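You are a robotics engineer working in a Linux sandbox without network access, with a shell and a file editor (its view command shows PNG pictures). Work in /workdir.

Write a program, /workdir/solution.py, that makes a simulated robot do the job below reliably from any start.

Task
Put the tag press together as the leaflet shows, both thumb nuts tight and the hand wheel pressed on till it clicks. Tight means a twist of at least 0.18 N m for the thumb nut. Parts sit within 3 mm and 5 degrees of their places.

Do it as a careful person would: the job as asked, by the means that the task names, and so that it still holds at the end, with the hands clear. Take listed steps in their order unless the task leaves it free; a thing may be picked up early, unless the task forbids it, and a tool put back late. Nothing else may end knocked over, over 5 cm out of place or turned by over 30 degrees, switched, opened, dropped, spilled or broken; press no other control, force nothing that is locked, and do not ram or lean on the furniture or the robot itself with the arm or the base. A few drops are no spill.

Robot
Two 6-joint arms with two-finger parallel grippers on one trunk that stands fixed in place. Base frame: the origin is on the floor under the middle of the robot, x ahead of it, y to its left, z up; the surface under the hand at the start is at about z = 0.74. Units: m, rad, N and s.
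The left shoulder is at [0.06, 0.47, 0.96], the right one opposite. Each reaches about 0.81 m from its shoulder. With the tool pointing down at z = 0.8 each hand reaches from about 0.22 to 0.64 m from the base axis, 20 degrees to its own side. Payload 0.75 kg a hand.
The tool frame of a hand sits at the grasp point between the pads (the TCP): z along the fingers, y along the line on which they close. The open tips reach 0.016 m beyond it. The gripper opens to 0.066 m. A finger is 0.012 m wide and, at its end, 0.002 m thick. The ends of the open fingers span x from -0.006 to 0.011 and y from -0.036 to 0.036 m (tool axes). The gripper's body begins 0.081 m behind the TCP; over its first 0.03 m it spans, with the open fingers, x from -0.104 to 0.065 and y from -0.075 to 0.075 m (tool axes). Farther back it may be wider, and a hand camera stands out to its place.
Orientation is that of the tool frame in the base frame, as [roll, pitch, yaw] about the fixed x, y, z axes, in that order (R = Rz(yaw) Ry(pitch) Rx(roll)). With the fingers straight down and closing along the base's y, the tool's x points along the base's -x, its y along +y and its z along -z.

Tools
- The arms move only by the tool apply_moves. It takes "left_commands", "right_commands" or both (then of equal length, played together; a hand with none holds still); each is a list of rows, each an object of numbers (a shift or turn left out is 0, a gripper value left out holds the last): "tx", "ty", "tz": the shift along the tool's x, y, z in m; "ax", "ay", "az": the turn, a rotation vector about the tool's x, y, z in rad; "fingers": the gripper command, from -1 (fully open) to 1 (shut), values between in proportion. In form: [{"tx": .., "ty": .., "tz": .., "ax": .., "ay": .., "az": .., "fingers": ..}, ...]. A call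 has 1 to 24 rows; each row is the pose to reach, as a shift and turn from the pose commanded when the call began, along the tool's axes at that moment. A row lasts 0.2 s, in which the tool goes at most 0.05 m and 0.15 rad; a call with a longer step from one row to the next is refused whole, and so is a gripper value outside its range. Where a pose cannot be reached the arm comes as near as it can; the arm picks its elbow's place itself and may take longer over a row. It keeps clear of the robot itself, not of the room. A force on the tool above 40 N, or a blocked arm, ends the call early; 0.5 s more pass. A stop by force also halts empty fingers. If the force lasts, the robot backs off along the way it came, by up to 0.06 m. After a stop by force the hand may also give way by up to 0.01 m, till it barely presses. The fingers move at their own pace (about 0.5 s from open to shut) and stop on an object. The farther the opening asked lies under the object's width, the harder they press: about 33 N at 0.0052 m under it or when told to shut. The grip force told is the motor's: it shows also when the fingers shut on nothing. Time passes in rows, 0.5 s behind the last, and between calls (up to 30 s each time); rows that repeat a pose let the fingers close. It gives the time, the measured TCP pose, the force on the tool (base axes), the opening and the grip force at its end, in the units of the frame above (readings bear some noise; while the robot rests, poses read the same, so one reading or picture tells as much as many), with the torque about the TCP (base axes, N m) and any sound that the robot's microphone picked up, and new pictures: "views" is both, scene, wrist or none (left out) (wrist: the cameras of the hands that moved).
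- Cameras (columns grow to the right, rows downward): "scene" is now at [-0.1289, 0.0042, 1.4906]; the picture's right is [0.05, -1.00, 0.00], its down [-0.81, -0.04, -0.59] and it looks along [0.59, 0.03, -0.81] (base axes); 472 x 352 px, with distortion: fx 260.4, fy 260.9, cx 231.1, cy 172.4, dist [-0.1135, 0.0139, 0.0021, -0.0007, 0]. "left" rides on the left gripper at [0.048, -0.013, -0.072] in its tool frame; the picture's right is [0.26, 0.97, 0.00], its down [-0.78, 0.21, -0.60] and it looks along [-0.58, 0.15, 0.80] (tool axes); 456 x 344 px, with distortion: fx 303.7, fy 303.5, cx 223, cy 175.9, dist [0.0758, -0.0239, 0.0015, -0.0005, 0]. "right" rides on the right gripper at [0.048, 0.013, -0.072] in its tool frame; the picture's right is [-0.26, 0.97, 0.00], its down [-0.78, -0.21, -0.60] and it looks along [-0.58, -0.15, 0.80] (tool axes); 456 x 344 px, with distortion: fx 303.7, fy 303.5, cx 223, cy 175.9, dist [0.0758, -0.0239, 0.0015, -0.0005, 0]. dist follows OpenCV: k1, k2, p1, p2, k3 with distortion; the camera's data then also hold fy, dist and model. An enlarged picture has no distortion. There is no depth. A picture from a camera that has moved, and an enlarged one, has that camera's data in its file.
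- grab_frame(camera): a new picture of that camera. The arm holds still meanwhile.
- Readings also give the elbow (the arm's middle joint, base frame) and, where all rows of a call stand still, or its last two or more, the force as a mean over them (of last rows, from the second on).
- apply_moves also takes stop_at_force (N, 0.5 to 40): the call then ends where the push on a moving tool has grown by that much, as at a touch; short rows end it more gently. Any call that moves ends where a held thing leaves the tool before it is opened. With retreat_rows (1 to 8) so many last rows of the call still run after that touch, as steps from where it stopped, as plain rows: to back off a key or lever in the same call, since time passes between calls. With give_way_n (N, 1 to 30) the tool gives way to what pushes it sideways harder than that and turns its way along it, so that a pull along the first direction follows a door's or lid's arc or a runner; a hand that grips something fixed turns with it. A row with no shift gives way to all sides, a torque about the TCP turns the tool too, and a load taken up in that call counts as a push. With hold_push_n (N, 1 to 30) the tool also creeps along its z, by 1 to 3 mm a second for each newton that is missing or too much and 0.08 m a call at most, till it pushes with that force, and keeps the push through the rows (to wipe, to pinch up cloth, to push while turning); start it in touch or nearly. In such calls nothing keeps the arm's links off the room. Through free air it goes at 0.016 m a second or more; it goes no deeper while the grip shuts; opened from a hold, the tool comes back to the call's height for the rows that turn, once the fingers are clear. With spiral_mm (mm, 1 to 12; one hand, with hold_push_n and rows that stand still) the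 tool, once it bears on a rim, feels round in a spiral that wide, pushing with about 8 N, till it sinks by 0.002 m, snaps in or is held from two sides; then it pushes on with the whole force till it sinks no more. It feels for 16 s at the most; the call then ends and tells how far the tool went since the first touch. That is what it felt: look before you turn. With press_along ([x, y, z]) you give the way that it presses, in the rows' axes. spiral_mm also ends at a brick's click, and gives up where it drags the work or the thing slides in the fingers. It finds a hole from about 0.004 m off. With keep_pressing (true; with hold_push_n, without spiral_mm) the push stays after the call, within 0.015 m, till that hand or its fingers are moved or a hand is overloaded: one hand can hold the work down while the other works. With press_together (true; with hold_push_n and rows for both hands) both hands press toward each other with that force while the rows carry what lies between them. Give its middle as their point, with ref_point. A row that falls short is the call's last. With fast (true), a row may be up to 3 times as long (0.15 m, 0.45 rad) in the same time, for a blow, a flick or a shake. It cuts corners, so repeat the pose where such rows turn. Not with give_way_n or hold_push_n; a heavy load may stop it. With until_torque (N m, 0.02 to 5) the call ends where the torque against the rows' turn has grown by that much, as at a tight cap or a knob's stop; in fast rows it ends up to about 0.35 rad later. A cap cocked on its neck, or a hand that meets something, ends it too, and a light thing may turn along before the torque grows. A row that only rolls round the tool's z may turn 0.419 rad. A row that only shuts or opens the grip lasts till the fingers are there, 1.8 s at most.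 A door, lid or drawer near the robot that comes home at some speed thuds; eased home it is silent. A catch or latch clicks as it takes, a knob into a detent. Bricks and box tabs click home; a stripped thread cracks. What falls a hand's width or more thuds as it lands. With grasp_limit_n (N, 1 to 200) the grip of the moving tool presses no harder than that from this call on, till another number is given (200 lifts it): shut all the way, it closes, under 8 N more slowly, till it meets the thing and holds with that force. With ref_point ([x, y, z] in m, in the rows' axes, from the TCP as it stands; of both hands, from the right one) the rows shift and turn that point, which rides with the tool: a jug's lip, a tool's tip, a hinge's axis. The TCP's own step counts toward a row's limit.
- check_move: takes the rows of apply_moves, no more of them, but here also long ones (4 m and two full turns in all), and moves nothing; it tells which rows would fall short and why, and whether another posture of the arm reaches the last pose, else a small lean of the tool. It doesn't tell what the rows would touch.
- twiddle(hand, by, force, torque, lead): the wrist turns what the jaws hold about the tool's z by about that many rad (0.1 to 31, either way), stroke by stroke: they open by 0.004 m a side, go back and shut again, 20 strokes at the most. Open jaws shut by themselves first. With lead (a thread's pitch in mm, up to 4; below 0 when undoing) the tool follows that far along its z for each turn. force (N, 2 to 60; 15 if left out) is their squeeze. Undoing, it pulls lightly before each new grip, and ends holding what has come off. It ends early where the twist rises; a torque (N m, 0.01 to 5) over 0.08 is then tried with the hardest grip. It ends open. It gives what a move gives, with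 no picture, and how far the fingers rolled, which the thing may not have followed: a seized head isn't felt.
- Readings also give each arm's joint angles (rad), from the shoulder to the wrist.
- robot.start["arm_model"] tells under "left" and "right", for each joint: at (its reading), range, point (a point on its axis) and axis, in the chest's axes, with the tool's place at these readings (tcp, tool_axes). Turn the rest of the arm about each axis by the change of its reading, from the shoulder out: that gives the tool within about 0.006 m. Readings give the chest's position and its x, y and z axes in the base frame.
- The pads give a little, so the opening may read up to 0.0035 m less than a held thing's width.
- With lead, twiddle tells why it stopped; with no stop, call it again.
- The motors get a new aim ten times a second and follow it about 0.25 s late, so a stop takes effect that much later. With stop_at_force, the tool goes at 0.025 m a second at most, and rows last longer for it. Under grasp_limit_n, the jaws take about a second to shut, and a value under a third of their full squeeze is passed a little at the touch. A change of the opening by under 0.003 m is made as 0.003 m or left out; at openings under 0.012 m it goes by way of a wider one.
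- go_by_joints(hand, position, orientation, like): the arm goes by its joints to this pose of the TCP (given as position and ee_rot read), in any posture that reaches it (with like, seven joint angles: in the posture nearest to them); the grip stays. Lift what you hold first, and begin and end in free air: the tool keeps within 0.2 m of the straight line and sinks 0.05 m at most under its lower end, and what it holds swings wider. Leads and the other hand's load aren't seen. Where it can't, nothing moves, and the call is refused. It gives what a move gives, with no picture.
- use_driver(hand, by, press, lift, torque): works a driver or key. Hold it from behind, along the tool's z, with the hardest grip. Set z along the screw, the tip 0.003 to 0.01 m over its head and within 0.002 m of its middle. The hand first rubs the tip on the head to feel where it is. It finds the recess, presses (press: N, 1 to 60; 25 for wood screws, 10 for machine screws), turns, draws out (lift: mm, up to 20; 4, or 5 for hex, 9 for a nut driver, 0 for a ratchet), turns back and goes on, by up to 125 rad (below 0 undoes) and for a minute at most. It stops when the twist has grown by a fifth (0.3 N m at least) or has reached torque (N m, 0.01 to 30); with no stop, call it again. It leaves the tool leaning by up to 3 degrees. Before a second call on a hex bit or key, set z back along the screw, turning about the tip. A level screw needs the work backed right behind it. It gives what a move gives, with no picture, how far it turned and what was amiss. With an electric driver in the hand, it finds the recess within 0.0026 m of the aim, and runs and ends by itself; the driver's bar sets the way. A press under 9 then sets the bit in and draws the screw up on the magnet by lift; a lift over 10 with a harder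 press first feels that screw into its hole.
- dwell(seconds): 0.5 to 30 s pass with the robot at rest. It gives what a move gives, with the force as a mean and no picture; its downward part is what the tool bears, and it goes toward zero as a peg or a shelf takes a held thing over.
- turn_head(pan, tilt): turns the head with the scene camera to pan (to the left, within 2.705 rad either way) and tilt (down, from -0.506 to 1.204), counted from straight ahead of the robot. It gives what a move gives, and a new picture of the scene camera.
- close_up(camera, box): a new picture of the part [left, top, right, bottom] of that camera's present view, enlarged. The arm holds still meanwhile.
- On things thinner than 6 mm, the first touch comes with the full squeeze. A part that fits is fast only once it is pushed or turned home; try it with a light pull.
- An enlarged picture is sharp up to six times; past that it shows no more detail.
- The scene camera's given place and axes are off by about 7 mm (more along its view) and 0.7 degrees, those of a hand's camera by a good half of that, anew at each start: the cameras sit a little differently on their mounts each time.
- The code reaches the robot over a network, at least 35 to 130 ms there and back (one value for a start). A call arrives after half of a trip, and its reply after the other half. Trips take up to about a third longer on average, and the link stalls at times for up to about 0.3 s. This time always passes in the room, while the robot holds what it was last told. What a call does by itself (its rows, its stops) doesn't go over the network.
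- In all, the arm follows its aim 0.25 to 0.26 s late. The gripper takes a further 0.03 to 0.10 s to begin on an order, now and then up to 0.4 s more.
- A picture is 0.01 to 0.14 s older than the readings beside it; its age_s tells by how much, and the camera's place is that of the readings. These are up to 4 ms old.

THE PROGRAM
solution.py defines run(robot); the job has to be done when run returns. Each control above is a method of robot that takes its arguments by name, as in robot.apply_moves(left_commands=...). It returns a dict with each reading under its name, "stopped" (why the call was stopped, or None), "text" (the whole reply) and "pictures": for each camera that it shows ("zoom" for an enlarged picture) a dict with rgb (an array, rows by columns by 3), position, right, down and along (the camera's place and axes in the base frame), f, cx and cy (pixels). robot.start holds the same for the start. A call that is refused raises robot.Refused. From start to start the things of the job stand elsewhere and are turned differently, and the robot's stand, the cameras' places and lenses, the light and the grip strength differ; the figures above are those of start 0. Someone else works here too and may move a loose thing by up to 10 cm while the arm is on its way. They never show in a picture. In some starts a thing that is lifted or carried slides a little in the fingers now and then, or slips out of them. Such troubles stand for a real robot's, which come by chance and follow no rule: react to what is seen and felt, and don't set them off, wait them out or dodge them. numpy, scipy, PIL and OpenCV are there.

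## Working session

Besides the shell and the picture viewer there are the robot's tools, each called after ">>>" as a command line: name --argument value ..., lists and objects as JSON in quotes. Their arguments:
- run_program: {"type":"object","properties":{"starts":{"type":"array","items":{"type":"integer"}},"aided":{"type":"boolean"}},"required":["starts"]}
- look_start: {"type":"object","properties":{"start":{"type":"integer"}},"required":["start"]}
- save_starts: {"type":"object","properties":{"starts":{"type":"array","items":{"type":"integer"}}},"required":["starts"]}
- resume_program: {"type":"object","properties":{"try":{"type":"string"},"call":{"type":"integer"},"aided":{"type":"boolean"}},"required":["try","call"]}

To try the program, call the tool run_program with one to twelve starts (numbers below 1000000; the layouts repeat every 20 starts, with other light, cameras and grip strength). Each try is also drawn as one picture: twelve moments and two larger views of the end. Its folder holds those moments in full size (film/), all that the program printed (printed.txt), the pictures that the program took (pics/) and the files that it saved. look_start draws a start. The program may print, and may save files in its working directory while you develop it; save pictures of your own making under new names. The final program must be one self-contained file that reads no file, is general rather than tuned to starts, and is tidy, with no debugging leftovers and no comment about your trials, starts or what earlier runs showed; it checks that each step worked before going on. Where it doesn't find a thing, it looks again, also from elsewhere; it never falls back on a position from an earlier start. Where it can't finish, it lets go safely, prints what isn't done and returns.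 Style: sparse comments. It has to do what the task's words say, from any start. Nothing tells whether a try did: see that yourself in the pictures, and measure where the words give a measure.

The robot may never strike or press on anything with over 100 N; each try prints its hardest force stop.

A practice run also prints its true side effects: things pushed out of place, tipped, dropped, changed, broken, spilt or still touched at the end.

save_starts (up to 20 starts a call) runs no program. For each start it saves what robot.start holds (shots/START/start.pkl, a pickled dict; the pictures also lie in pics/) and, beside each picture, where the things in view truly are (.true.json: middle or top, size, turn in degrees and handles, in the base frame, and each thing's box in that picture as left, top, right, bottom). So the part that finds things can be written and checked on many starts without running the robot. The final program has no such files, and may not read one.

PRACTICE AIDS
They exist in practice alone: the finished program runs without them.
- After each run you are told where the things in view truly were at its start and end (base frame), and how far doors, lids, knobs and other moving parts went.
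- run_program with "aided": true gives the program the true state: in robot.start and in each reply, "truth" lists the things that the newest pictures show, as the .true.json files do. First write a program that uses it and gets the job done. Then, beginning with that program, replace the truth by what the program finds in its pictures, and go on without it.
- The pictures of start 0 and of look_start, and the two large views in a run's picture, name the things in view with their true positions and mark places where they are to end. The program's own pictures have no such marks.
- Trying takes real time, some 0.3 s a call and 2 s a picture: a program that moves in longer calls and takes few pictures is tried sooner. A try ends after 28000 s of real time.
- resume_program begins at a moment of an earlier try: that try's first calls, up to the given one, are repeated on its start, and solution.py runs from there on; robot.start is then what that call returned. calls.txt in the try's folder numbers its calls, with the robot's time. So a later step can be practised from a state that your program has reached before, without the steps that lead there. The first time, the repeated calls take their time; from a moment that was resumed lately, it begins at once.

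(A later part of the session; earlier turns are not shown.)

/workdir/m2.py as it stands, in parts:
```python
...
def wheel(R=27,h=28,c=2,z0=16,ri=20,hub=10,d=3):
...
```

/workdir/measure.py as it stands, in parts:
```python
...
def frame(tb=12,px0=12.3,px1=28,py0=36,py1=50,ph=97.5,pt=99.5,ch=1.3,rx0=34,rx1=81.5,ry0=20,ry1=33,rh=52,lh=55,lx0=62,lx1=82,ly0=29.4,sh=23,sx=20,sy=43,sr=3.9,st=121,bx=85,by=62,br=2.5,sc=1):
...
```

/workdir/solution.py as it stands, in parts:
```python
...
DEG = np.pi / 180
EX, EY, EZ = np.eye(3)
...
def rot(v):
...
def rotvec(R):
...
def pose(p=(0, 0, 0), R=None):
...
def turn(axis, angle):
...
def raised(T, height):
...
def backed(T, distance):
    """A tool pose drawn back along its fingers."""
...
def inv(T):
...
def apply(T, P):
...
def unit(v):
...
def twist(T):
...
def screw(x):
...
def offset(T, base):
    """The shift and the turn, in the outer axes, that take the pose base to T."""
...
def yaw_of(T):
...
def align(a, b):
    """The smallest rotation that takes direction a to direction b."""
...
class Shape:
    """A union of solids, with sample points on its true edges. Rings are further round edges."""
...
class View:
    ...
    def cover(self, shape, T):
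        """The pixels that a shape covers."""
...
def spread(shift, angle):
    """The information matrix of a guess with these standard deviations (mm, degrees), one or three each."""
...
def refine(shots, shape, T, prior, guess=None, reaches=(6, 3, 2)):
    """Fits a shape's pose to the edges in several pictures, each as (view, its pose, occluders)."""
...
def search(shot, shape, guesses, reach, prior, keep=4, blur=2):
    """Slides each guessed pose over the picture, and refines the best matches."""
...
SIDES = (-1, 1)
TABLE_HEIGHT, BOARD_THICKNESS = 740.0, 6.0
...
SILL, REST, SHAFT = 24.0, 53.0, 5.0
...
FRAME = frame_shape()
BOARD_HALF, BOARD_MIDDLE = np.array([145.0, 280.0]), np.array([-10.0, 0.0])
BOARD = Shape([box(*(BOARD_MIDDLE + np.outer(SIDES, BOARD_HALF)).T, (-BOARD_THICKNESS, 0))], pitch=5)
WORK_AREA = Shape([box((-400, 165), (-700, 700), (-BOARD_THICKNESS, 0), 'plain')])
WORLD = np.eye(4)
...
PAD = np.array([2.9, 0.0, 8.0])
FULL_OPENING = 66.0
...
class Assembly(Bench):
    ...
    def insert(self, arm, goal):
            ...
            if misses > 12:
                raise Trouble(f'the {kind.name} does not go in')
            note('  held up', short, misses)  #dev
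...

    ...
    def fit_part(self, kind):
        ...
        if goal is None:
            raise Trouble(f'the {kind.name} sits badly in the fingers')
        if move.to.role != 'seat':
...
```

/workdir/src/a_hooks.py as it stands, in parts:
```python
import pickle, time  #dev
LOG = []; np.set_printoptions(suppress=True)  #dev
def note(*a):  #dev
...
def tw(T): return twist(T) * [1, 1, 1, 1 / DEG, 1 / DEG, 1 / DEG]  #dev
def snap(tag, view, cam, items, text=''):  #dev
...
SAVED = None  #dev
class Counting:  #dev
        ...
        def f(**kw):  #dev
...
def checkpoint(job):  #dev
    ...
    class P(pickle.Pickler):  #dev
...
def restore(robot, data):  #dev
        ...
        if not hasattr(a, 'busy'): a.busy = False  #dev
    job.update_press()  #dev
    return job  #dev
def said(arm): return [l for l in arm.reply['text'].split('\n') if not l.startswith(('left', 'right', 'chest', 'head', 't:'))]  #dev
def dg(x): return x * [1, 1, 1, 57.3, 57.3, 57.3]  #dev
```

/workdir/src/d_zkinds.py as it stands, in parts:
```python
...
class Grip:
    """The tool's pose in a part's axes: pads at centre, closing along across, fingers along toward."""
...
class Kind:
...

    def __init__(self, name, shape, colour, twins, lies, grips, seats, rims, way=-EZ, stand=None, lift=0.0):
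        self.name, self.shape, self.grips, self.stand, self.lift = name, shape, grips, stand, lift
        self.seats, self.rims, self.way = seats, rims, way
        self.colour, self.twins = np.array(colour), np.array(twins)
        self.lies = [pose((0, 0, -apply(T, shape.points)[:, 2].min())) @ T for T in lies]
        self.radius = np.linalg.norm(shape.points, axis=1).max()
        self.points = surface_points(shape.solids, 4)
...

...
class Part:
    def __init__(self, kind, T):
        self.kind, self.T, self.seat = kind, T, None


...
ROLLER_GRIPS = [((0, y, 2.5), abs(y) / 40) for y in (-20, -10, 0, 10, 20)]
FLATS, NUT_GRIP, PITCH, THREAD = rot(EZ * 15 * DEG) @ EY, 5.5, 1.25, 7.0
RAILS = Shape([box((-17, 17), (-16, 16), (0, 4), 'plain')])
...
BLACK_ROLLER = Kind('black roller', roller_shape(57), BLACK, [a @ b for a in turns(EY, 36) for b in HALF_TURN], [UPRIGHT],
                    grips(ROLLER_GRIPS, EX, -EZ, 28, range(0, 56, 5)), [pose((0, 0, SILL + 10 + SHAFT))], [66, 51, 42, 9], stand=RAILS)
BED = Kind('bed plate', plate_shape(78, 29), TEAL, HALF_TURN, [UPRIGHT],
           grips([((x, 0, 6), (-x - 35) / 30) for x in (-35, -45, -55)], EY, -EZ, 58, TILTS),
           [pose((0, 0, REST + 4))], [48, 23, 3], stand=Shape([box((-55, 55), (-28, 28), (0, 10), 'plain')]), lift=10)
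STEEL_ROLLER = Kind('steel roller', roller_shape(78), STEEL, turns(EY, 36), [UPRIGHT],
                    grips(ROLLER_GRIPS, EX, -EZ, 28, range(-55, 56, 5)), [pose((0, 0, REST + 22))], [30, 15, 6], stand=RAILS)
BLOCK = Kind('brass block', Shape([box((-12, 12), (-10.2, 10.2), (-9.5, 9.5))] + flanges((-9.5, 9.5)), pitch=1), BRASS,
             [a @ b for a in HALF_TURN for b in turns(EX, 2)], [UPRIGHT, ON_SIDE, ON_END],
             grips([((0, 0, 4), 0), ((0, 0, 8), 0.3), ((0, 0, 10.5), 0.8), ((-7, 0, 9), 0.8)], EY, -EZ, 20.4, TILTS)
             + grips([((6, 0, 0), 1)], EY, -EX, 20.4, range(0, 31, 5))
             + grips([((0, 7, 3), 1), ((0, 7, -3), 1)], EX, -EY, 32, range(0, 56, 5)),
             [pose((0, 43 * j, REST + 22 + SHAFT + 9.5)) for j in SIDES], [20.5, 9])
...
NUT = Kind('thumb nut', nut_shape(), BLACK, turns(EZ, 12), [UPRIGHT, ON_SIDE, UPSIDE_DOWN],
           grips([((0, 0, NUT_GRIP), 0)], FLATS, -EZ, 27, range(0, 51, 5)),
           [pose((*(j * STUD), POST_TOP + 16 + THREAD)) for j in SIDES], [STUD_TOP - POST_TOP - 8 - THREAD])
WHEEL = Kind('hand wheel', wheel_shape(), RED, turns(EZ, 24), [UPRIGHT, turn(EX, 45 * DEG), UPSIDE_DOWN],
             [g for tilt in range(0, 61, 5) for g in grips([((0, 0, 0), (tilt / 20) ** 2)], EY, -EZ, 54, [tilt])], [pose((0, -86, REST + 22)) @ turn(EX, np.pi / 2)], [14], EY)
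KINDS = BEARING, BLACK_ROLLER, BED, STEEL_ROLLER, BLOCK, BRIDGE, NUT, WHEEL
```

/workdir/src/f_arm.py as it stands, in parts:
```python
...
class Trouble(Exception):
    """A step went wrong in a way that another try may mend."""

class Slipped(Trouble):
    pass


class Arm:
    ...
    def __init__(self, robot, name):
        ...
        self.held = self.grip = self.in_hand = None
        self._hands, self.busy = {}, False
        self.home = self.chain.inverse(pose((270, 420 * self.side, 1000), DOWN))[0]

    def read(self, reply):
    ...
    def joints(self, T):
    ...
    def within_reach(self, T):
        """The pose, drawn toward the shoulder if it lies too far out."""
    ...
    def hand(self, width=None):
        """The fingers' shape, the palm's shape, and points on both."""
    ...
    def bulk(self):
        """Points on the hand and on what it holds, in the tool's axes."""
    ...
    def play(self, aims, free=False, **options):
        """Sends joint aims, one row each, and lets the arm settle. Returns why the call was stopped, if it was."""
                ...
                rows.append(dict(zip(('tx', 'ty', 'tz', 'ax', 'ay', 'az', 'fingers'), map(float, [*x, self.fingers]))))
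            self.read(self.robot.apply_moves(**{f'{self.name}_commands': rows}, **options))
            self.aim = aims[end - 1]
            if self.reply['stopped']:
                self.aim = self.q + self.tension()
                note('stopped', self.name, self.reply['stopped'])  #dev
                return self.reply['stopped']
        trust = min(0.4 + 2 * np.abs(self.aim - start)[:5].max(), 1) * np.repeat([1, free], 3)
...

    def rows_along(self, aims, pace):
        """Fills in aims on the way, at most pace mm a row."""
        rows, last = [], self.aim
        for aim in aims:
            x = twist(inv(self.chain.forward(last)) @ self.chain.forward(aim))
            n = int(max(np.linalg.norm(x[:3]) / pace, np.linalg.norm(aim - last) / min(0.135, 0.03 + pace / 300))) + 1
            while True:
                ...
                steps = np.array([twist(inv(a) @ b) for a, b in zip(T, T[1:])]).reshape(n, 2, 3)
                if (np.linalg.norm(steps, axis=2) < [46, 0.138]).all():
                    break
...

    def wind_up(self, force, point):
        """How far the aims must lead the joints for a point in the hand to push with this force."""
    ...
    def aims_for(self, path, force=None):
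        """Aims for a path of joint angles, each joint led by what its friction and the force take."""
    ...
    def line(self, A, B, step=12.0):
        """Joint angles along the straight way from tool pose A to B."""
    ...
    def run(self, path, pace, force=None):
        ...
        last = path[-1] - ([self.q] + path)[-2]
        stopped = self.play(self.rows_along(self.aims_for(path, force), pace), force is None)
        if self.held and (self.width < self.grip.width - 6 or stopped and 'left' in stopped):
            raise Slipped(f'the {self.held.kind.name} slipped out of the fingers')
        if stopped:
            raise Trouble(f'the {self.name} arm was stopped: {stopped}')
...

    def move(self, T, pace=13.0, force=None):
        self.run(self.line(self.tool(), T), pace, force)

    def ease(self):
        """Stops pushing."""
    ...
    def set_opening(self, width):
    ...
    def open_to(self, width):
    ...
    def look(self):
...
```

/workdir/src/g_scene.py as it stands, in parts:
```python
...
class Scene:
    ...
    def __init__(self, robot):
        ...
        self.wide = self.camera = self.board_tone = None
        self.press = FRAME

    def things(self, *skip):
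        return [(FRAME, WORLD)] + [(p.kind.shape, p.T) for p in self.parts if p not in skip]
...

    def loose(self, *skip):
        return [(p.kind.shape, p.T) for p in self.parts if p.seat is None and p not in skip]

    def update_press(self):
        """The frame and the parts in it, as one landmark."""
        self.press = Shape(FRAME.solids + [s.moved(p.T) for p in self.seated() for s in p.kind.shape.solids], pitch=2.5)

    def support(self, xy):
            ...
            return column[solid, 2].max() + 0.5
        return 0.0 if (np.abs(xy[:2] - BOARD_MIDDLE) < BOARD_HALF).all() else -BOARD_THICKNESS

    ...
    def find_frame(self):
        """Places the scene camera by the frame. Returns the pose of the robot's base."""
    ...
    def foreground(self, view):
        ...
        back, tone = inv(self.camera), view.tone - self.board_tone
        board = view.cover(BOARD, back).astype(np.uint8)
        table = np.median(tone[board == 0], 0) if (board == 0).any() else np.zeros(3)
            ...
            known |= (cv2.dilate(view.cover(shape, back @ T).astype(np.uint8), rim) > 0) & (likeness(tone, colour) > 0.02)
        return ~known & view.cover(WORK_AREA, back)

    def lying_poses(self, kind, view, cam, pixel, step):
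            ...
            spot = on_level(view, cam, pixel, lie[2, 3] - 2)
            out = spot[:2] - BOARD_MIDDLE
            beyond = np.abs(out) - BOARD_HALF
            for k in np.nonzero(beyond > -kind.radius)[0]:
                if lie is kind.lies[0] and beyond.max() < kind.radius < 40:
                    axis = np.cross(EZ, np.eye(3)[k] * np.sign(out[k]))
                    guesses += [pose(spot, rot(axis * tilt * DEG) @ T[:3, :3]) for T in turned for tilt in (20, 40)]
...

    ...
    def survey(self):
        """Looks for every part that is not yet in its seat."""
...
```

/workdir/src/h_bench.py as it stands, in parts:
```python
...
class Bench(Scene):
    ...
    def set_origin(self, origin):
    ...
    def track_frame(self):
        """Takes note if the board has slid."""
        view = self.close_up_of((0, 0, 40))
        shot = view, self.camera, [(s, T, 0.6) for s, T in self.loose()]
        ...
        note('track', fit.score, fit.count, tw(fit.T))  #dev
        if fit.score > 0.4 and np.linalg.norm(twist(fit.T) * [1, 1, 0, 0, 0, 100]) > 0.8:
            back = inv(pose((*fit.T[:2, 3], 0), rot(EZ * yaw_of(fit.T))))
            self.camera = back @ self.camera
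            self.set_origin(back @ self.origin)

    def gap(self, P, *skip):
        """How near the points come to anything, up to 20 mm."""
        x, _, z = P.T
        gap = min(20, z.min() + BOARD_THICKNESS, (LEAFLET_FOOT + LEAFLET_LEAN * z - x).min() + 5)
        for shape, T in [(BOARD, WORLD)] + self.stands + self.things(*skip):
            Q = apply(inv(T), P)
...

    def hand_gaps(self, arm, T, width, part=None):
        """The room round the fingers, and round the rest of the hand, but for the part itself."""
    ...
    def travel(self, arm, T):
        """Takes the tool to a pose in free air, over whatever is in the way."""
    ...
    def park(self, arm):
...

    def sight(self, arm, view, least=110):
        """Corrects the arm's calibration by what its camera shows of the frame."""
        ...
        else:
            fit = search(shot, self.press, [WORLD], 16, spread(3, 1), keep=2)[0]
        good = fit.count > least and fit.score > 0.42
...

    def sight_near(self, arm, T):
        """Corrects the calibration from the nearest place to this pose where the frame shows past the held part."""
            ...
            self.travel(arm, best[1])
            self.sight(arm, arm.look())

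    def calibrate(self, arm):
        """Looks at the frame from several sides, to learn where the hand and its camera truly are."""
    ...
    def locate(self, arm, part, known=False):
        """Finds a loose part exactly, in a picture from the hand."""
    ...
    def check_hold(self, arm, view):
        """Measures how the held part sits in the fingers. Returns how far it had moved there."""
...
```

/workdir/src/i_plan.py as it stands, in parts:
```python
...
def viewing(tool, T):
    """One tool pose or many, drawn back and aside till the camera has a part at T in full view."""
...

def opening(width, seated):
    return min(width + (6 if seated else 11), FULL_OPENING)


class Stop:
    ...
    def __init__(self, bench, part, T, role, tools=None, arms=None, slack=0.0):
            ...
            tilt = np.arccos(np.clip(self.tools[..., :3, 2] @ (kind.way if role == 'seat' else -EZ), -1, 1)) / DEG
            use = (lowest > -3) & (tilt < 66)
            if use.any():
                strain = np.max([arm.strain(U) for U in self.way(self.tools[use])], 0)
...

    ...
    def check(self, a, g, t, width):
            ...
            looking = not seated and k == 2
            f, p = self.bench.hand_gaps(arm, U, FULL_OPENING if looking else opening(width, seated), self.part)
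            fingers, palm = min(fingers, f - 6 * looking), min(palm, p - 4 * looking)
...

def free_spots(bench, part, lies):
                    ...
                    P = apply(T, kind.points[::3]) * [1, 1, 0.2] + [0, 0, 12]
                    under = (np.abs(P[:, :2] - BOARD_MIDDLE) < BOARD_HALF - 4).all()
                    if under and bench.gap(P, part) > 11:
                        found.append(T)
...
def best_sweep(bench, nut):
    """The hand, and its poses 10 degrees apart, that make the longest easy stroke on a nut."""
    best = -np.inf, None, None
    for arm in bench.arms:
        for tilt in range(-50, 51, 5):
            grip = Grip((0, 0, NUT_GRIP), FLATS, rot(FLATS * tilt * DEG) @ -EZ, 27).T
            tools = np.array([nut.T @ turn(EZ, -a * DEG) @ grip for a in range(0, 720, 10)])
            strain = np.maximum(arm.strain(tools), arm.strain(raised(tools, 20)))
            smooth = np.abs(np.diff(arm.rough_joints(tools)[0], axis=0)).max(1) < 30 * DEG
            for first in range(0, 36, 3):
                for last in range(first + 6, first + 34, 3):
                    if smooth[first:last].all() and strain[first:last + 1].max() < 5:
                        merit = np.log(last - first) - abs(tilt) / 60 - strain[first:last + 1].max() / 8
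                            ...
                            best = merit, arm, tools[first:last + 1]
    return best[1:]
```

```bash
cd /workdir && cp -r src tmp/src_ctx4 && python3 - <<'E'
def sub(path, pairs):
    s=open(path).read()
    for a,b in pairs:
        assert s.count(a)==1,(path,a,s.count(a))
        s=s.replace(a,b)
    open(path,'w').write(s)

sub('src/f_arm.py',[
("""class Slipped(Trouble):
    pass
""","""class Slipped(Trouble):
    \"\"\"A held part has left the fingers.\"\"\"
"""),
("""        self._hands, self.busy = {}, False
""","""        self._hands, self.busy, self.heard = {}, False, ''
"""),
("""            self.read(self.robot.apply_moves(**{f'{self.name}_commands': rows}, **options))
            self.aim = aims[end - 1]
""","""            self.read(self.robot.apply_moves(**{f'{self.name}_commands': rows}, **options))
            self.heard += ''.join(line for line in self.reply['text'].splitlines() if line.startswith('heard'))
            if said(self): note('  said', self.name, said(self))  #dev
            self.aim = aims[end - 1]
"""),
("""                note('stopped', self.name, self.reply['stopped'])  #dev
""",""),
("""        \"\"\"Fills in aims on the way, at most pace mm a row.\"\"\"
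        rows, last = [], self.aim
""","""        \"\"\"Fills in aims on the way, at most pace mm a row. A pace over 50 makes fast rows.\"\"\"
        rows, last, most = [], self.aim, np.array([46, 0.138]) * (3 if pace > 50 else 1)
"""),
("""np.linalg.norm(aim - last) / min(0.135, 0.03 + pace / 300))) + 1""","""np.linalg.norm(aim - last) / min(most[1], 0.03 + pace / 300))) + 1"""),
("""axis=2) < [46, 0.138]).all():""","""axis=2) < most).all():"""),
("""        stopped = self.play(self.rows_along(self.aims_for(path, force), pace), force is None)
        if self.held and (self.width < self.grip.width - 6 or stopped and 'left' in stopped):
            raise Slipped(f'the {self.held.kind.name} slipped out of the fingers')
""","""        stopped = self.play(self.rows_along(self.aims_for(path, force), pace), force is None, fast=pace > 50)
        if self.has_lost_hold():
            raise Slipped(f'the {self.held.kind.name} slipped out of the fingers')
"""),
("""    def move(self, T, pace=13.0, force=None):
""","""    def has_lost_hold(self):
        return self.held is not None and self.width < self.grip.width - 8

    def push_more(self, force):
        return self.play(self.rows_along([self.aim + self.wind_up(force, PAD)], 3))

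    def move(self, T, pace=13.0, force=None):
"""),
])

sub('src/g_scene.py',[
("""        self.press = FRAME

""","""        self.press, self.board = FRAME, WORLD

"""),
("""    def loose(self, *skip):
        return [(p.kind.shape, p.T) for p in self.parts if p.seat is None and p not in skip]

    def update_press(self):
        \"\"\"The frame and the parts in it, as one landmark.\"\"\"
        self.press = Shape(FRAME.solids + [s.moved(p.T) for p in self.seated() for s in p.kind.shape.solids], pitch=2.5)
""","""    def loose(self):
        \"\"\"The parts that don't belong to the landmark.\"\"\"
        return [(p.kind.shape, p.T) for p in self.parts if p.seat is None or p.kind in (NUT, WHEEL)]

    def update_press(self):
        \"\"\"The frame and the parts in it, as one landmark.\"\"\"
        inside = [s.moved(p.T) for p in self.seated() if p.kind not in (NUT, WHEEL) for s in p.kind.shape.solids]
        self.press = Shape(FRAME.solids + inside, pitch=2.5)

    def beyond_board(self, P):
        \"\"\"How far points lie outside the board's edges, along x and along y.\"\"\"
        return np.abs(P[..., :2] - apply(self.board, (*BOARD_MIDDLE, 0))[:2]) - BOARD_HALF
"""),
("""        return 0.0 if (np.abs(xy[:2] - BOARD_MIDDLE) < BOARD_HALF).all() else -BOARD_THICKNESS""",
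 """        return 0.0 if self.beyond_board(xy).max() < 0 else -BOARD_THICKNESS"""),
("""        board = view.cover(BOARD, back).astype(np.uint8)""","""        board = view.cover(BOARD, back @ self.board).astype(np.uint8)"""),
("""view.cover(WORK_AREA, back)""","""view.cover(WORK_AREA, back @ self.board)"""),
("""            out = spot[:2] - BOARD_MIDDLE
            beyond = np.abs(out) - BOARD_HALF
""","""            beyond = self.beyond_board(spot)
"""),
("""np.sign(out[k])""","""np.sign(spot[k])"""),
])

sub('src/h_bench.py',[
("""        \"\"\"Takes note if the board has slid.\"\"\"
""","""        \"\"\"Takes note if the frame has slid. Returns whether it was seen.\"\"\"
"""),
("""        if fit.score > 0.4 and np.linalg.norm(twist(fit.T) * [1, 1, 0, 0, 0, 100]) > 0.8:
            back = inv(pose((*fit.T[:2, 3], 0), rot(EZ * yaw_of(fit.T))))
            self.camera = back @ self.camera
            self.set_origin(back @ self.origin)
""","""        if fit.score > 0.36 and np.linalg.norm(twist(fit.T) * [1, 1, 0, 0, 0, 100]) > 0.8:
            self.shift_world(inv(pose((*fit.T[:2, 3], 0), rot(EZ * yaw_of(fit.T)))))
        return fit.score > 0.36

    def shift_world(self, back):
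        self.camera, self.board = back @ self.camera, back @ self.board
        self.set_origin(back @ self.origin)
        self.stands = [(shape, back @ T) for shape, T in self.stands]
        for part in self.parts:
            part.T = back @ part.T if part.seat is None else part.T
"""),
("""        x, _, z = P.T
""","""        x, _, z = apply(inv(self.board), P).T
"""),
("[(BOARD, WORLD)] + self.stands","[(BOARD, self.board)] + self.stands"),
])

sub('src/i_plan.py',[
("""def opening(width, seated):
    return min(width + (6 if seated else 11), FULL_OPENING)
""","""def opening(width, T):
    \"\"\"How wide the fingers open round a part at T: there is less room inside the frame.\"\"\"
    return min(width + (6 if (np.abs(T[:2, 3]) < (40, 55)).all() else 11), FULL_OPENING)
"""),
("""            use = (lowest > -3) & (tilt < 66)
""","""            use = (lowest > -3) & (tilt < 66) & (role != 'seat' or kind.way[1] * arm.side <= 0)
"""),
("opening(width, seated), self.part)","opening(width, self.T), self.part)"),
("""under = (np.abs(P[:, :2] - BOARD_MIDDLE) < BOARD_HALF - 4).all()
                    if under and bench.gap(P, part) > 11:""","""if bench.beyond_board(P).max() < -4 and bench.gap(P, part) > 11:"""),
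("""    best = -np.inf, None, None
    for arm in bench.arms:
        for tilt in range(-50, 51, 5):
            grip = Grip((0, 0, NUT_GRIP), FLATS, rot(FLATS * tilt * DEG) @ -EZ, 27).T
            tools = np.array([nut.T @ turn(EZ, -a * DEG) @ grip for a in range(0, 720, 10)])
            strain = np.maximum(arm.strain(tools), arm.strain(raised(tools, 20)))
""","""    best = -np.inf, None, None
    for arm in bench.arms:
        for tilt in range(-50, 51, 5):
            grip = Grip((0, 0, NUT_GRIP), FLATS, rot(FLATS * tilt * DEG) @ -EZ, 27).T
            tools = np.array([nut.T @ turn(EZ, -a * DEG) @ grip for a in range(0, 720, 10)])
            strain = np.maximum(arm.strain(tools), arm.strain(raised(tools, 20)))
            for k in np.nonzero(strain[:36] < 5)[0]:
                if bench.gap(apply(raised(tools[k], -THREAD), arm.hand(NUT_OPENING)[3]), nut) < 10:
                    strain[k::36] = np.inf
"""),
("""    return best[1:]
""","""    if best[1] is None:
        raise Trouble('no hand can turn the thumb nut')
    return best[1:]
"""),
])
sub('src/d_zkinds.py',[
("FLATS, NUT_GRIP, PITCH, THREAD = rot(EZ * 15 * DEG) @ EY, 5.5, 1.25, 7.0","FLATS, NUT_GRIP, NUT_OPENING, PITCH, THREAD = rot(EZ * 15 * DEG) @ EY, 5.5, 46, 1.25, 7.0"),
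("""        self.kind, self.T, self.seat = kind, T, None
""","""        self.kind, self.T, self.seat, self.fast = kind, T, None, False
"""),
])
s=open('src/a_hooks.py').read()
s=s.replace("""    job.update_press()  #dev""","""        if not hasattr(a, 'heard'): a.heard = ''  #dev
    if not hasattr(job, 'board'): job.board = WORLD  #dev
    for p in job.parts: p.fast = getattr(p, 'fast', False)  #dev
    job.update_press()  #dev""").replace("import pickle, time  #dev","import pickle, time, traceback  #dev").replace("('left', 'right', 'chest', 'head', 't:')","('left', 'right', 'chest', 'head', 't:', 'stops so')")
open('src/a_hooks.py','w').write(s)
E
cat > src/j_steps.py <<'E'


# ---------------------------------------------------------------- taking parts up and putting them down

def carried(arm, goal, shift):
    """The tool pose that has the held part at its goal, but for a shift."""
    return pose(shift) @ goal @ inv(arm.in_hand)


def astray(arm, goal, q=None):
    """Where the held part is, counted from its goal."""
    return (arm.tool(q) @ arm.in_hand - goal)[:3, 3]


def likely_opening(misses):
    """The sideways shift most likely to go in, after the part was held up at these."""
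    steps = np.arange(-5, 5.1, 0.25)
    grid = np.stack(np.meshgrid(steps, steps), -1)
    odds = sum(w * np.exp(-(grid ** 2).sum(-1) / (2 * s * s)) for w, s in ((1, 0.9), (0.06, 2.3)))
    for miss in misses:
        odds *= 1 - 0.7 * np.exp(-(((grid - miss) ** 2).sum(-1) / 1.2) ** 2)
    return grid.reshape(-1, 2)[cv2.GaussianBlur(odds, (0, 0), 3).argmax()]


class Handling(Bench):
    def fetch(self, kind):
        """Picks up a loose part of this kind. Returns the move that it was taken for, or None if it was seated."""
        planners = [Planner(self, p) for p in self.parts if p.kind is kind and p.seat is None]
        options = [(move.cost, k, move) for k, move in enumerate(p.plan() for p in planners) if move]
        if not options:
            raise Trouble(f'no {kind.name} is in sight and in reach')
        _, k, move = min(options)
        for looks in range(4):
            arm, part = move.arm, move.part
            note('PLAN', kind.name, arm.name, move.cost, move.hops, move.to.role, tw(move.to.T)[:3], 'grip', tw(move.grip.T), 'tool', tw(move.tool))  #dev
            if not arm.sightings:
                self.calibrate(arm)
            arm.set_opening(FULL_OPENING)
            self.travel(arm, viewing(move.tool, part.T))
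            self.locate(arm, part)
            if self.take_as_seated(part):
                return None
            move = planners[k].plan(stay=arm)
            if not move:
                break
            change = np.abs(arm.joints(viewing(move.tool, part.T)) - arm.q).max()
            if move.arm is arm and (change < 20 * DEG or looks):
                self.grasp(move)
                return move
        raise Trouble(f'no grip was found for the {kind.name}')

    def grasp(self, move):
        arm, part, grip = move.arm, move.part, move.grip
        on_part, wide = inv(part.T) @ move.tool, opening(grip.width, part.T)
        self.travel(arm, backed(move.tool, 28))
        self.locate(arm, part, known=True)
        tool = part.T @ on_part
        if np.linalg.norm(tool[:3, 3] - move.tool[:3, 3]) > 6:
            raise Trouble(f'the {part.kind.name} has moved')
        arm.open_to(wide)
        for backs in ((18, 9, 0), (9, 0), (9, 0)):
            for back in backs:
                arm.move(raised(backed(tool, back), 0.7), 5)
            miss = twist(inv(tool) @ arm.tool())
            note('  approach', dg(miss), arm.force)  #dev
            if (np.abs(miss[:3] + 0.7 * EZ) < (2.2, 3, 1.7)).all():
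                break
        arm.open_to(0)
        note('GRASP', part.kind.name, 'miss', dg(miss), 'after', tw(inv(tool) @ arm.tool()), 'width', arm.width, grip.width, arm.reply[f'{arm.name}_grip_force'])  #dev
        if not -5.5 < arm.width - grip.width < 2.5:
            arm.open_to(wide)
            arm.move(backed(tool, 40))
            raise Trouble(f'the fingers missed the {part.kind.name}')
        self.parts.remove(part)
        arm.held, arm.grip = part, grip
        arm.in_hand = inv(on_part @ screw(twist(inv(tool) @ arm.tool()) * [1, 0, 1, 0, 1, 0]))
        arm.move(raised(tool, 22), 7)
        self.check_hold(arm, arm.look())

    def watch(self, arm):
        """Measures anew how the held part and the frame lie before the hand."""
        view = arm.look()
        moved = self.check_hold(arm, view)
        self.sight(arm, view)
        return moved

    def best_turn(self, arm, T, role):
        """The pose, turned to suit the way that the held part sits in the fingers, or None if no turn does."""
        twins = arm.held.kind.twins
        stop = Stop(self, arm.held, T, role, (twins @ inv(arm.in_hand))[None], [arm], slack=2.0)
        cost = stop.cost[0, 0]
        while np.isfinite(cost.min()) and not stop.check(0, 0, cost.argmin(), arm.grip.width):
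            pass
        return T @ twins[cost.argmin()] if np.isfinite(cost.min()) else None

    def let_go(self, arm, T):
        part = arm.held
        arm.ease()
        arm.held, part.T = None, T
        self.parts.append(part)
        arm.open_to(opening(arm.grip.width, T))

    def feed(self, arm, goal, way, rims, shift=0):
        """Takes the held part along its way, past one rim after the other. Returns the joints where it was held up."""
        for rim in rims + [0]:
            # a brass block has to pass the end of the steel roller
            aside = 1.5 * np.sign(goal[1, 3]) * EY if arm.held.kind is BLOCK and rims and rim < 15 else 0 * way
            for mark in (rim + 4.5, max(rim - 4.5, -2.5)):
                while (short := -astray(arm, goal) @ way) > max(mark + 2.7, 0.2):
                    step, stuck = mark if short < mark + 16 else short - 12, []
                    for force in (None, 3 * way + aside):
                        arm.move(carried(arm, goal, shift + aside * 0.5 - way * step), 4, force)
                        note('    feed', step, force is not None, dg(offset(arm.tool() @ arm.in_hand, goal)), arm.force)  #dev
                        if -astray(arm, goal) @ way < step + 2.7 + (step > mark):
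                            break
                        stuck.append(arm.q)
                    else:
                        return stuck
        return [arm.q]

    def put_down(self, arm, T):
        self.travel(arm, carried(arm, T, 20 * EZ))
        self.watch(arm)
        self.feed(arm, T, -EZ, [])
        self.let_go(arm, T)
        arm.move(backed(arm.tool(), 30), 7)

    def set_aside(self, arm):
        """Puts the held part down on the nearest free spot that suits it."""
        part, now = arm.held, arm.tool() @ arm.in_hand
        self.check_hold(arm, arm.look())
        for lie in part.kind.lies:
            for T in sorted(free_spots(self, part, [lie]), key=lambda T: np.linalg.norm((T - now)[:3, 3])):
                if (T := self.best_turn(arm, T, 'spot')) is not None:
                    return self.put_down(arm, T)
        spot = pose((-122, 60 * arm.side, 0), now[:3, :3])
        self.put_down(arm, raised(spot, -apply(spot @ inv(arm.in_hand), arm.bulk())[:, 2].min()))

    def take_as_seated(self, part):
        """Marks the part as seated if it lies in a seat."""
        kind, taken = part.kind, [p.seat for p in self.seated() if p.kind is part.kind]
        for k, seat in enumerate(kind.seats):
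            seat = kind.nearest(seat, part.T)
            shift, angle = np.split(offset(part.T, seat), 2)
            angle -= (angle @ seat[:3, :3] @ kind.spin) * (seat[:3, :3] @ kind.spin)
            if k not in taken and np.linalg.norm(shift) < 2.4 and np.linalg.norm(angle) < 4 * DEG:
                part.seat, part.T = k, pose(shift * EX * (kind is BED)) @ seat
                self.update_press()
        return part.seat is not None
E
cat > src/k_job.py <<'E'


# ---------------------------------------------------------------- the steps of the job

class Assembly(Handling):
    def line_up(self, arm, goal):
        """Brings the held part before its seat, by what the cameras show."""
        kind = arm.held.kind
        self.sight_near(arm, carried(arm, goal, -kind.way * (kind.rims[0] + 20)))
        self.travel(arm, carried(arm, goal, -kind.way * (kind.rims[0] + 20)))
        arm.move(carried(arm, goal, -kind.way * (kind.rims[0] + 12)), 4)
        self.watch(arm)

    def withdraw(self, arm, goal):
        kind = arm.held.kind
        out = kind.rims[0] + 14 + astray(arm, goal) @ kind.way
        if out > 0 and np.linalg.norm(np.cross(astray(arm, goal), kind.way)) < 15:
            arm.move(pose(-kind.way * out) @ arm.tool(), 5, 0 * EZ)

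    def insert(self, arm, goal):
        """Brings the held part to its seat; where it is held up, it is drawn back and aimed anew."""
        kind = arm.held.kind
        way, across, home = kind.way, align(-EZ, kind.way)[:, :2], 7 if kind is WHEEL else 1.7
        self.line_up(arm, goal)
        misses, nearest, shift = [], np.inf, 0 * way
        for tries in range(1, 31):
            stuck = self.feed(arm, goal, way, kind.rims, shift)
            if -astray(arm, goal) @ way < home or tries % 3 == 1:
                if self.watch(arm) > 2:
                    misses, stuck = [], []
                    if self.best_turn(arm, goal, 'seat') is None:
                        raise Trouble(f'the {kind.name} has slid in the fingers')
            short, sideways = -astray(arm, goal) @ way, astray(arm, goal) @ across
            note('  home' if short < home else '  held up', tries, short, sideways, 'aimed', shift @ across)  #dev
            if short < home:
                if kind is not BED or abs(sideways[0]) < 1.3:
                    return
                stuck = []
            if short < nearest - 3:
                misses, nearest = [], short
            misses += stuck
            shift = across @ likely_opening([astray(arm, goal, q) @ across for q in misses])
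            if tries % 10:
                arm.move(carried(arm, goal, shift - way * (short + 10)), 4, 0 * way)
            else:
                self.withdraw(arm, goal)
                self.track_frame()
                self.line_up(arm, goal)
        raise Trouble(f'the {kind.name} does not go in')

    def inspect(self, arm, part):
        """Looks whether a part that was let go lies in its seat."""
        kind, view = part.kind, arm.look()
        self.sight(arm, view)
        shot = self.shot(arm, view, self.things(part))
        shifts = 0.4 + 4 * np.abs(kind.way) + 4 * EX * (kind is BED)
        guesses = [pose(-kind.way * d) @ part.T for d in np.arange(0, kind.rims[0] + 4, 4)]
        fits = [refine([shot], kind.shape, T, spread(shifts, 1.2)) for T in guesses]
        fit = max(fits, key=lambda f: f.score + 0.1 * (f is fits[0]))
        snap('inspect', view, shot[1], [(kind.shape, fit.T, shot[2])], f'{fit.score:.2f} {fit.count} {dg(offset(fit.T, part.T)).round(1)}')  #dev
        if fit.score < 0.3:
            raise Trouble(f'the {kind.name} is not to be seen in its seat')
        part.T = fit.T
        if not self.take_as_seated(part): note('NOT SEATED')  #dev
        self.take_as_seated(part)

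    def fit_part(self, kind):
        """Takes one part to its seat, or to a spot from which it can be taken there."""
        self.track_frame()
        move = self.fetch(kind)
        if not move:
            return
        arm, part = move.arm, move.part
        goal = self.best_turn(arm, move.to.T, move.to.role)
        if goal is None:
            raise Trouble(f'the {kind.name} sits badly in the fingers')
        if move.to.role != 'seat':
            self.put_down(arm, goal)
            return
        try:
            self.insert(arm, goal)
            if kind is WHEEL:
                self.press_on(arm, part)
        except Slipped:
            if np.linalg.norm(np.cross(astray(arm, goal), kind.way)) > 6:
                raise
        except Trouble:
            self.withdraw(arm, goal)
            raise
        self.let_go(arm, goal)
        arm.move(pose(-kind.way * 12) @ arm.tool(), 4)
        arm.move(pose(-kind.way * max(kind.rims[0], 20)) @ goal @ inv(arm.in_hand), 8)
        if part.fast:
            self.take_as_seated(part)
        else:
            self.inspect(arm, part)

    def tighten(self, nut):
        """Turns a nut down stroke by stroke, till it has twice stood up to the twist."""
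        self.track_frame()
        seat = raised(NUT.seats[nut.seat], -THREAD)
        arm, tools = best_sweep(self, nut)
        if not arm.sightings:
            self.calibrate(arm)
        note('SWEEP', arm.name, len(tools), tw(tools[0]))  #dev
        on_nut = inv(nut.T) @ tools
        arm.set_opening(NUT_OPENING)
        for T in (viewing(tools[0], nut.T), backed(tools[0], 25)):
            self.travel(arm, T)
            self.locate(arm, nut, known=True)
        if np.linalg.norm((nut.T - seat)[:2, 3]) > 5:
            nut.seat = None
            raise Trouble('the thumb nut has come off its stud')
        T, stops, steps = pose(nut.T[:3, 3], rot(EZ * yaw_of(nut.T))), 0, np.arange(len(tools))
        arm.move(T @ on_nut[0], 6)
        for _ in range(400 // len(tools) + 3):
            heights = np.maximum(T[2, 3] - steps * PITCH / 36, seat[2, 3]) - T[2, 3]
            path = [arm.joints(arm.within_reach(raised(T, h) @ U)) for h, U in zip(heights, on_nut)]
            arm.open_to(0)
            if abs(arm.width - 27) > 3.5:
                raise Trouble('the fingers missed the thumb nut')
            stopped = arm.play(arm.rows_along(arm.aims_for(path[1:], -2 * EZ), 75), fast=True, until_torque=0.28)
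            done = np.abs(np.array(path) - arm.q).sum(1).argmin()
            note('stroke', T[2, 3], done, tw(inv(raised(T, heights[done]) @ on_nut[done]) @ arm.tool()), arm.force, arm.moment, arm.width, self.robot.t)  #dev
            stops = (stops + 1 if done < 6 else 1) if stopped and 'torque' in stopped else 0
            T = raised(T, heights[done])
            if stopped:
                arm.ease()
            arm.open_to(NUT_OPENING)
            if stops == 2:
                break
            arm.run([arm.joints(arm.within_reach(raised(T, 0.5) @ U)) for U in on_nut[:max(done, 1):2][::-1]], 115)
        arm.move(backed(arm.tool(), 30))
        nut.T = T
        self.locate(arm, nut, known=True)
        note('NUT', stops, tw(nut.T))  #dev
        if stops < 2 or nut.T[2, 3] > seat[2, 3] + 2.5:
            raise Trouble('the thumb nut is not tight')
        nut.fast = True

    def brace(self, arm):
        """Sets the fingertips against the posts, opposite the wheel, so that the frame can't slide."""
        options = []
        for pitch in np.arange(15, 56, 5) * DEG:
            for way in SIDES:
                tips = (0, 50 + 5 * np.sin(pitch), REST + 22)
                T = backed(Grip(tips, way * EX, rot(EX * pitch) @ -EY, 0).T, 8)
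                if min(self.hand_gaps(arm, backed(T, 7), 44)) > 2:
                    options.append((max(arm.strain(T), arm.strain(backed(T, 45))) + abs(pitch - 0.6), len(options), T))
        if not options or not np.isfinite(min(options)[0]):
            raise Trouble('the frame cannot be held')
        T = min(options)[2]
        if not arm.sightings:
            self.calibrate(arm)
        arm.set_opening(44)
        self.travel(arm, backed(T, 45))
        self.sight(arm, arm.look(), wide=True)
        arm.move(backed(T, 10), 7)
        arm.move(T, 4, -8 * EY)
        note('brace', tw(T), tw(inv(T) @ arm.tool()), arm.force)  #dev

    def press_on(self, arm, wheel):
        """Pushes the wheel harder and harder, till it clicks."""
        other = next(a for a in self.arms if a is not arm)
        arm.busy, arm.heard = True, ''
        self.brace(other)
        start = arm.tool()
        for _ in range(20):
            wheel.fast = 'snap' in arm.heard or 'click' in arm.heard
            if wheel.fast or -arm.force[1] > 35 or (arm.tool() - start)[1, 3] > 16:
                break
            stopped = arm.push_more(3 * EY)
            note('  press', dg(offset(arm.tool(), start)), arm.force, arm.reply[f'{other.name}_mean force'])  #dev
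            if stopped:
                break
        wheel.fast = 'snap' in arm.heard or 'click' in arm.heard
        arm.ease()
        other.play([other.aim])
        other.move(backed(other.tool(), 30), 7)
        if not wheel.fast:
            raise Trouble('the hand wheel did not click')

    def clear(self):
        """Empties both hands and takes them out of the way."""
        for arm in sorted(self.arms, key=lambda a: a.held is None):
            arm.busy = True
            arm.play([arm.aim])
            if arm.has_lost_hold():
                arm.held = None
            elif arm.held:
                self.set_aside(arm)
            elif arm.width > 5:
                arm.open_to(arm.width + 8)
            self.park(arm)
        for arm in self.arms:
            arm.busy = False

    def take_stock(self):
        self.clear()
        if self.origin is None:
            self.set_origin(self.find_frame())
        else:
            self.track_frame()
        self.survey()

    def next_step(self):
        """The first thing in the leaflet's order that is still to do, as words and as an action."""
        for kind in KINDS:
            seated = [p for p in self.seated() if p.kind is kind]
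            for part in seated:
                if kind is NUT and not part.fast:
                    return 'a thumb nut is not tight', lambda: self.tighten(part)
                if kind is WHEEL and not part.fast:
                    part.seat = None
                    return self.next_step()
            if len(seated) < len(kind.seats):
                return f'a {kind.name} is not in its place', lambda: self.fit_part(kind)
        return None

    def assemble(self):
        """Returns what could not be done, or None."""
        in_order, tries, progress = False, 0, None
        while step := self.next_step():
            state = sum(1 + p.fast for p in self.seated())
            tries, progress = (tries + 1, progress) if progress is not None and state <= progress else (0, state)
            if tries > 7:
                return step[0]
            try:
                if not in_order:
                    self.take_stock()
                    in_order = True
                checkpoint(self); note('=====', step[0])  #dev
                step[1]()
            except Exception as trouble:
                note('TROUBLE', trouble, '' if isinstance(trouble, Trouble) else traceback.format_exc())  #dev
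                print(f'Trying again: {trouble}')
                in_order = False
        return None


def run(robot):
    robot = Counting(robot)  #dev
    job = Assembly(robot)
    if SAVED: job = restore(robot, SAVED)  #dev
    undone = job.assemble()
    checkpoint(job)  #dev
    for _ in range(3):
        try:
            job.clear()
            break
        except Exception as trouble:
            note('TROUBLE', trouble, '' if isinstance(trouble, Trouble) else traceback.format_exc())  #dev
            print(f'The hands are not yet clear: {trouble}')
    print(f'Not finished: {undone}, and the steps after it are not done.' if undone else 'The press is assembled.')
E
python3 - <<'E'
import re
def sub(path, pairs):
    s=open(path).read()
    for a,b in pairs:
        assert s.count(a)==1,(path,a,s.count(a))
        s=s.replace(a,b)
    open(path,'w').write(s)
sub('/workdir/src/d_zkinds.py',[("""        self.radius = np.linalg.norm""","""        self.spin = unit(rotvec(twins[2 - (len(twins) < 72)])) if len(twins) > 4 else np.zeros(3)
        self.radius = np.linalg.norm""")])
sub('/workdir/src/h_bench.py',[("def sight(self, arm, view, least=110):","def sight(self, arm, view, least=110, wide=False):"),
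("""            fit = search(shot, self.press, [WORLD], 16, spread(3, 1), keep=2)[0]""","""            fit = search(shot, self.press, [WORLD], 30 if wide else 16, spread(3, 1), keep=3 if wide else 2)[0]"""),
("""            self.sight(arm, arm.look())

    def calibrate""","""            self.sight(arm, arm.look(), wide=True)

    def calibrate""")])
sub('/workdir/src/k_job.py',[("""        if not self.take_as_seated(part): note('NOT SEATED')  #dev
        self.take_as_seated(part)
""","""        self.take_as_seated(part)
        if part.seat is None: note('NOT SEATED')  #dev
""")])
E
cat > build.sh <<'E'
#!/bin/bash
# build.sh            -> dev build from the start
# build.sh extra.py.. -> dev build + extra files (may redefine run / SAVED)
# build.sh final      -> stripped build
cd /workdir
if [ "$1" = final ]; then cat src/[a-y]_*.py | grep -v '#dev$' > solution.py; else cat src/[a-y]_*.py "$@" > solution.py; fi
python3 -m py_compile solution.py
E
./build.sh && python3 -c "
from devlib import *
for k in KINDS: print(k.name,k.spin,len(k.twins))"
```

```text
forked bearing [0. 0. 0.] 2
black roller [0. 1. 0.] 72
bed plate [0. 0. 0.] 2
steel roller [0. 1. 0.] 36
brass block [0. 0. 0.] 4
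bridge [0. 0. 0.] 2
thumb nut [0. 0. 1.] 12
hand wheel [0. 0. 1.] 24
```

```bash
cd /workdir && cat > ed.py <<'E'
def sub(path, pairs):
    path='/workdir/src/'+path
    s=open(path).read()
    for a,b in pairs:
        assert s.count(a)==1,(path,a,s.count(a))
        s=s.replace(a,b)
    open(path,'w').write(s)
E
python3 - <<'E'
from ed import sub
sub('d_zkinds.py',[("""        self.spin = unit(rotvec(twins[2 - (len(twins) < 72)])) if len(twins) > 4 else np.zeros(3)
""",""),
("way=-EZ, stand=None, lift=0.0):","way=-EZ, axis=0 * EZ, stand=None, lift=0.0):"),
("self.seats, self.rims, self.way = seats, rims, way","self.seats, self.rims, self.way, self.axis = seats, rims, way, axis"),
("[66, 51, 42, 9], stand","[66, 51, 42, 9], axis=EY, stand"),("[30, 15, 6], stand","[30, 15, 6], axis=EY, stand"),
("- 8 - THREAD])","- 8 - THREAD], axis=EZ)"),("[14], EY)","[14], EY, EZ)")])
sub('j_steps.py',[("angle -= (angle @ seat[:3, :3] @ kind.spin) * (seat[:3, :3] @ kind.spin)","angle -= (angle @ seat[:3, :3] @ kind.axis) * (seat[:3, :3] @ kind.axis)"),
("def likely_opening(misses):","def likely_opening(misses, scale):"),
("steps), -1)\n","steps), -1) * scale\n"),
("(((grid - miss) ** 2)","(((grid - miss * scale) ** 2)"),
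("""            self.locate(arm, part)
            if self.take_as_seated(part):""","""            self.track_frame()
            self.locate(arm, part)
            if kind is not WHEEL and self.take_as_seated(part):"""),
("""        arm.move(raised(tool, 22), 7)
""","""        out = -part.kind.way if np.linalg.norm((part.T - part.kind.seats[0])[:3, 3]) < 20 else EZ
        arm.move(pose(22 * out) @ tool, 7)
"""),
])
sub('k_job.py',[("for q in misses])","for q in misses], (kind is not BED, 1))"),
("""        self.track_frame()
        move = self.fetch(kind)""","""        move = self.fetch(kind)"""),
("""        self.track_frame()
        seat = raised""","""        seat = raised"""),
("""        other.play([other.aim])
        other.move(backed(other.tool(), 30), 7)
        if not wheel.fast:
""","""        other.play([other.aim])
        other.ease()
        if not wheel.fast:
"""),
("""            arm.busy = True
            arm.play([arm.aim])
""","""            arm.play([arm.aim])
"""),
("""            elif arm.width > 5:
                arm.open_to(arm.width + 8)
            self.park(arm)
        for arm in self.arms:
            arm.busy = False
""","""            elif self.origin is not None and apply(arm.tool(), PAD)[2] < 150:
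                arm.open_to(arm.width + 8)
                arm.move(backed(arm.tool(), 15), 7)
            self.park(arm)
"""),
("""        \"\"\"Empties both hands and takes them out of the way.\"\"\"
""","""        \"\"\"Empties both hands and takes them out of the way.\"\"\"
        for arm in self.arms:
            arm.busy = False
"""),
("if tries > 7:","if tries > 8:"),
])
s=open('src/k_job.py').read()
i=s.index("\n\ndef run(robot):")
s=s[:i]+'''
    def work(self):
        undone = self.assemble()
        checkpoint(self)  #dev
        for _ in range(3):
            try:
                self.clear()
                break
            except Exception as trouble:
                note('TROUBLE', trouble, '' if isinstance(trouble, Trouble) else traceback.format_exc())  #dev
                print(f'The hands are not yet clear: {trouble}')
        print(f'Not finished: {undone}, and the steps after it are not done.' if undone else 'The press is assembled.')


def run(robot):
    robot = Counting(robot)  #dev
    if SAVED and 'arm_model' not in robot.start: return restore(robot, SAVED).work()  #dev
    Assembly(robot).work()
'''
open('src/k_job.py','w').write(s)
E
cat > resume.sh <<'E'
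#!/bin/bash
# resume.sh RUN N [extra.py]
cd /workdir; d=$(ls -d runs/$1* | head -1)
python3 -c "
import base64,zlib;print('SAVED = zlib.decompress(base64.b64decode(%r))  #dev'%base64.b64encode(zlib.compress(open('$d/ckpt_$2.pkl','rb').read())))" > tmp/saved.py
./build.sh tmp/saved.py $3; echo $d
E
sed -i "s/if SAVED and 'arm_model' not in robot.start: return/if SAVED: return/" src/k_job.py
./resume.sh 016_start1 390; python3 -m pyflakes solution.py 2>/dev/null | head
```

```text
runs/016_start1
```

>>> resume_program --try "016_start1" --call 390

```text
start 1: the program ran to its end; ended at 1224 s after 288 calls; force stops 0; side effects: none; picture: runs/025_start1/film.png
truly, at the start (base frame, m): forked bearing middle [0.366, 0.05, 0.772], turned 28.0 degrees; brass pressure block middle [0.474, -0.292, 0.755], turned 138.0 degrees; forked bearing middle [0.344, 0.156, 0.772], turned 52.0 degrees; brass pressure block middle [0.384, -0.317, 0.755], turned -168.0 degrees; black roller middle [0.415, 0.115, 0.76], turned 0.0 degrees; steel roller middle [0.475, 0.105, 0.76], turned 1.0 degrees; press bed plate middle [0.54, 0.122, 0.76], turned 0.0 degrees; press bridge middle [0.538, -0.22, 0.76], turned -90.0 degrees; thumb nut middle [0.317, -0.298, 0.754], turned 127.0 degrees; thumb nut middle [0.325, -0.232, 0.754], turned 172.0 degrees; hand wheel middle [0.317, -0.108, 0.76], turned -110.0 degrees; tag press frame middle [0.45, -0.06, 0.807], turned -90.0 degrees; tag press board middle [0.44, -0.06, 0.748], turned -90.0 degrees; tea towel middle [0.643, 0.377, 0.762], its own corners [[0.779, 0.391, 0.741], [0.659, 0.439, 0.741], [0.516, 0.293, 0.741], [0.623, 0.431, 0.77]], 20% lying open; tag press leaflet middle [0.702, -0.048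, 0.873], turned -90.0 degrees
truly, at the end (base frame, m): forked bearing middle [0.449, -0.098, 0.796], turned -92.0 degrees; brass pressure block middle [0.452, -0.012, 0.835], turned -92.0 degrees; forked bearing middle [0.452, -0.012, 0.796], turned -92.0 degrees; black roller middle [0.45, -0.056, 0.785], turned 178.0 degrees; steel roller middle [0.451, -0.065, 0.821], turned -2.0 degrees; press bed plate middle [0.455, -0.055, 0.803], turned 88.0 degrees; press bridge middle [0.45, -0.055, 0.85], turned -92.0 degrees; thumb nut middle [0.432, -0.012, 0.862], turned -79.0 degrees; thumb nut middle [0.469, -0.099, 0.862], turned -114.0 degrees; hand wheel middle [0.448, -0.133, 0.821], turned 177.0 degrees; tea towel middle [0.643, 0.377, 0.762], its own corners [[0.779, 0.391, 0.741], [0.659, 0.439, 0.741], [0.516, 0.293, 0.741], [0.623, 0.431, 0.77]], 20% lying open
Trying again: the fingers missed the thumb nut
The press is assembled.
```

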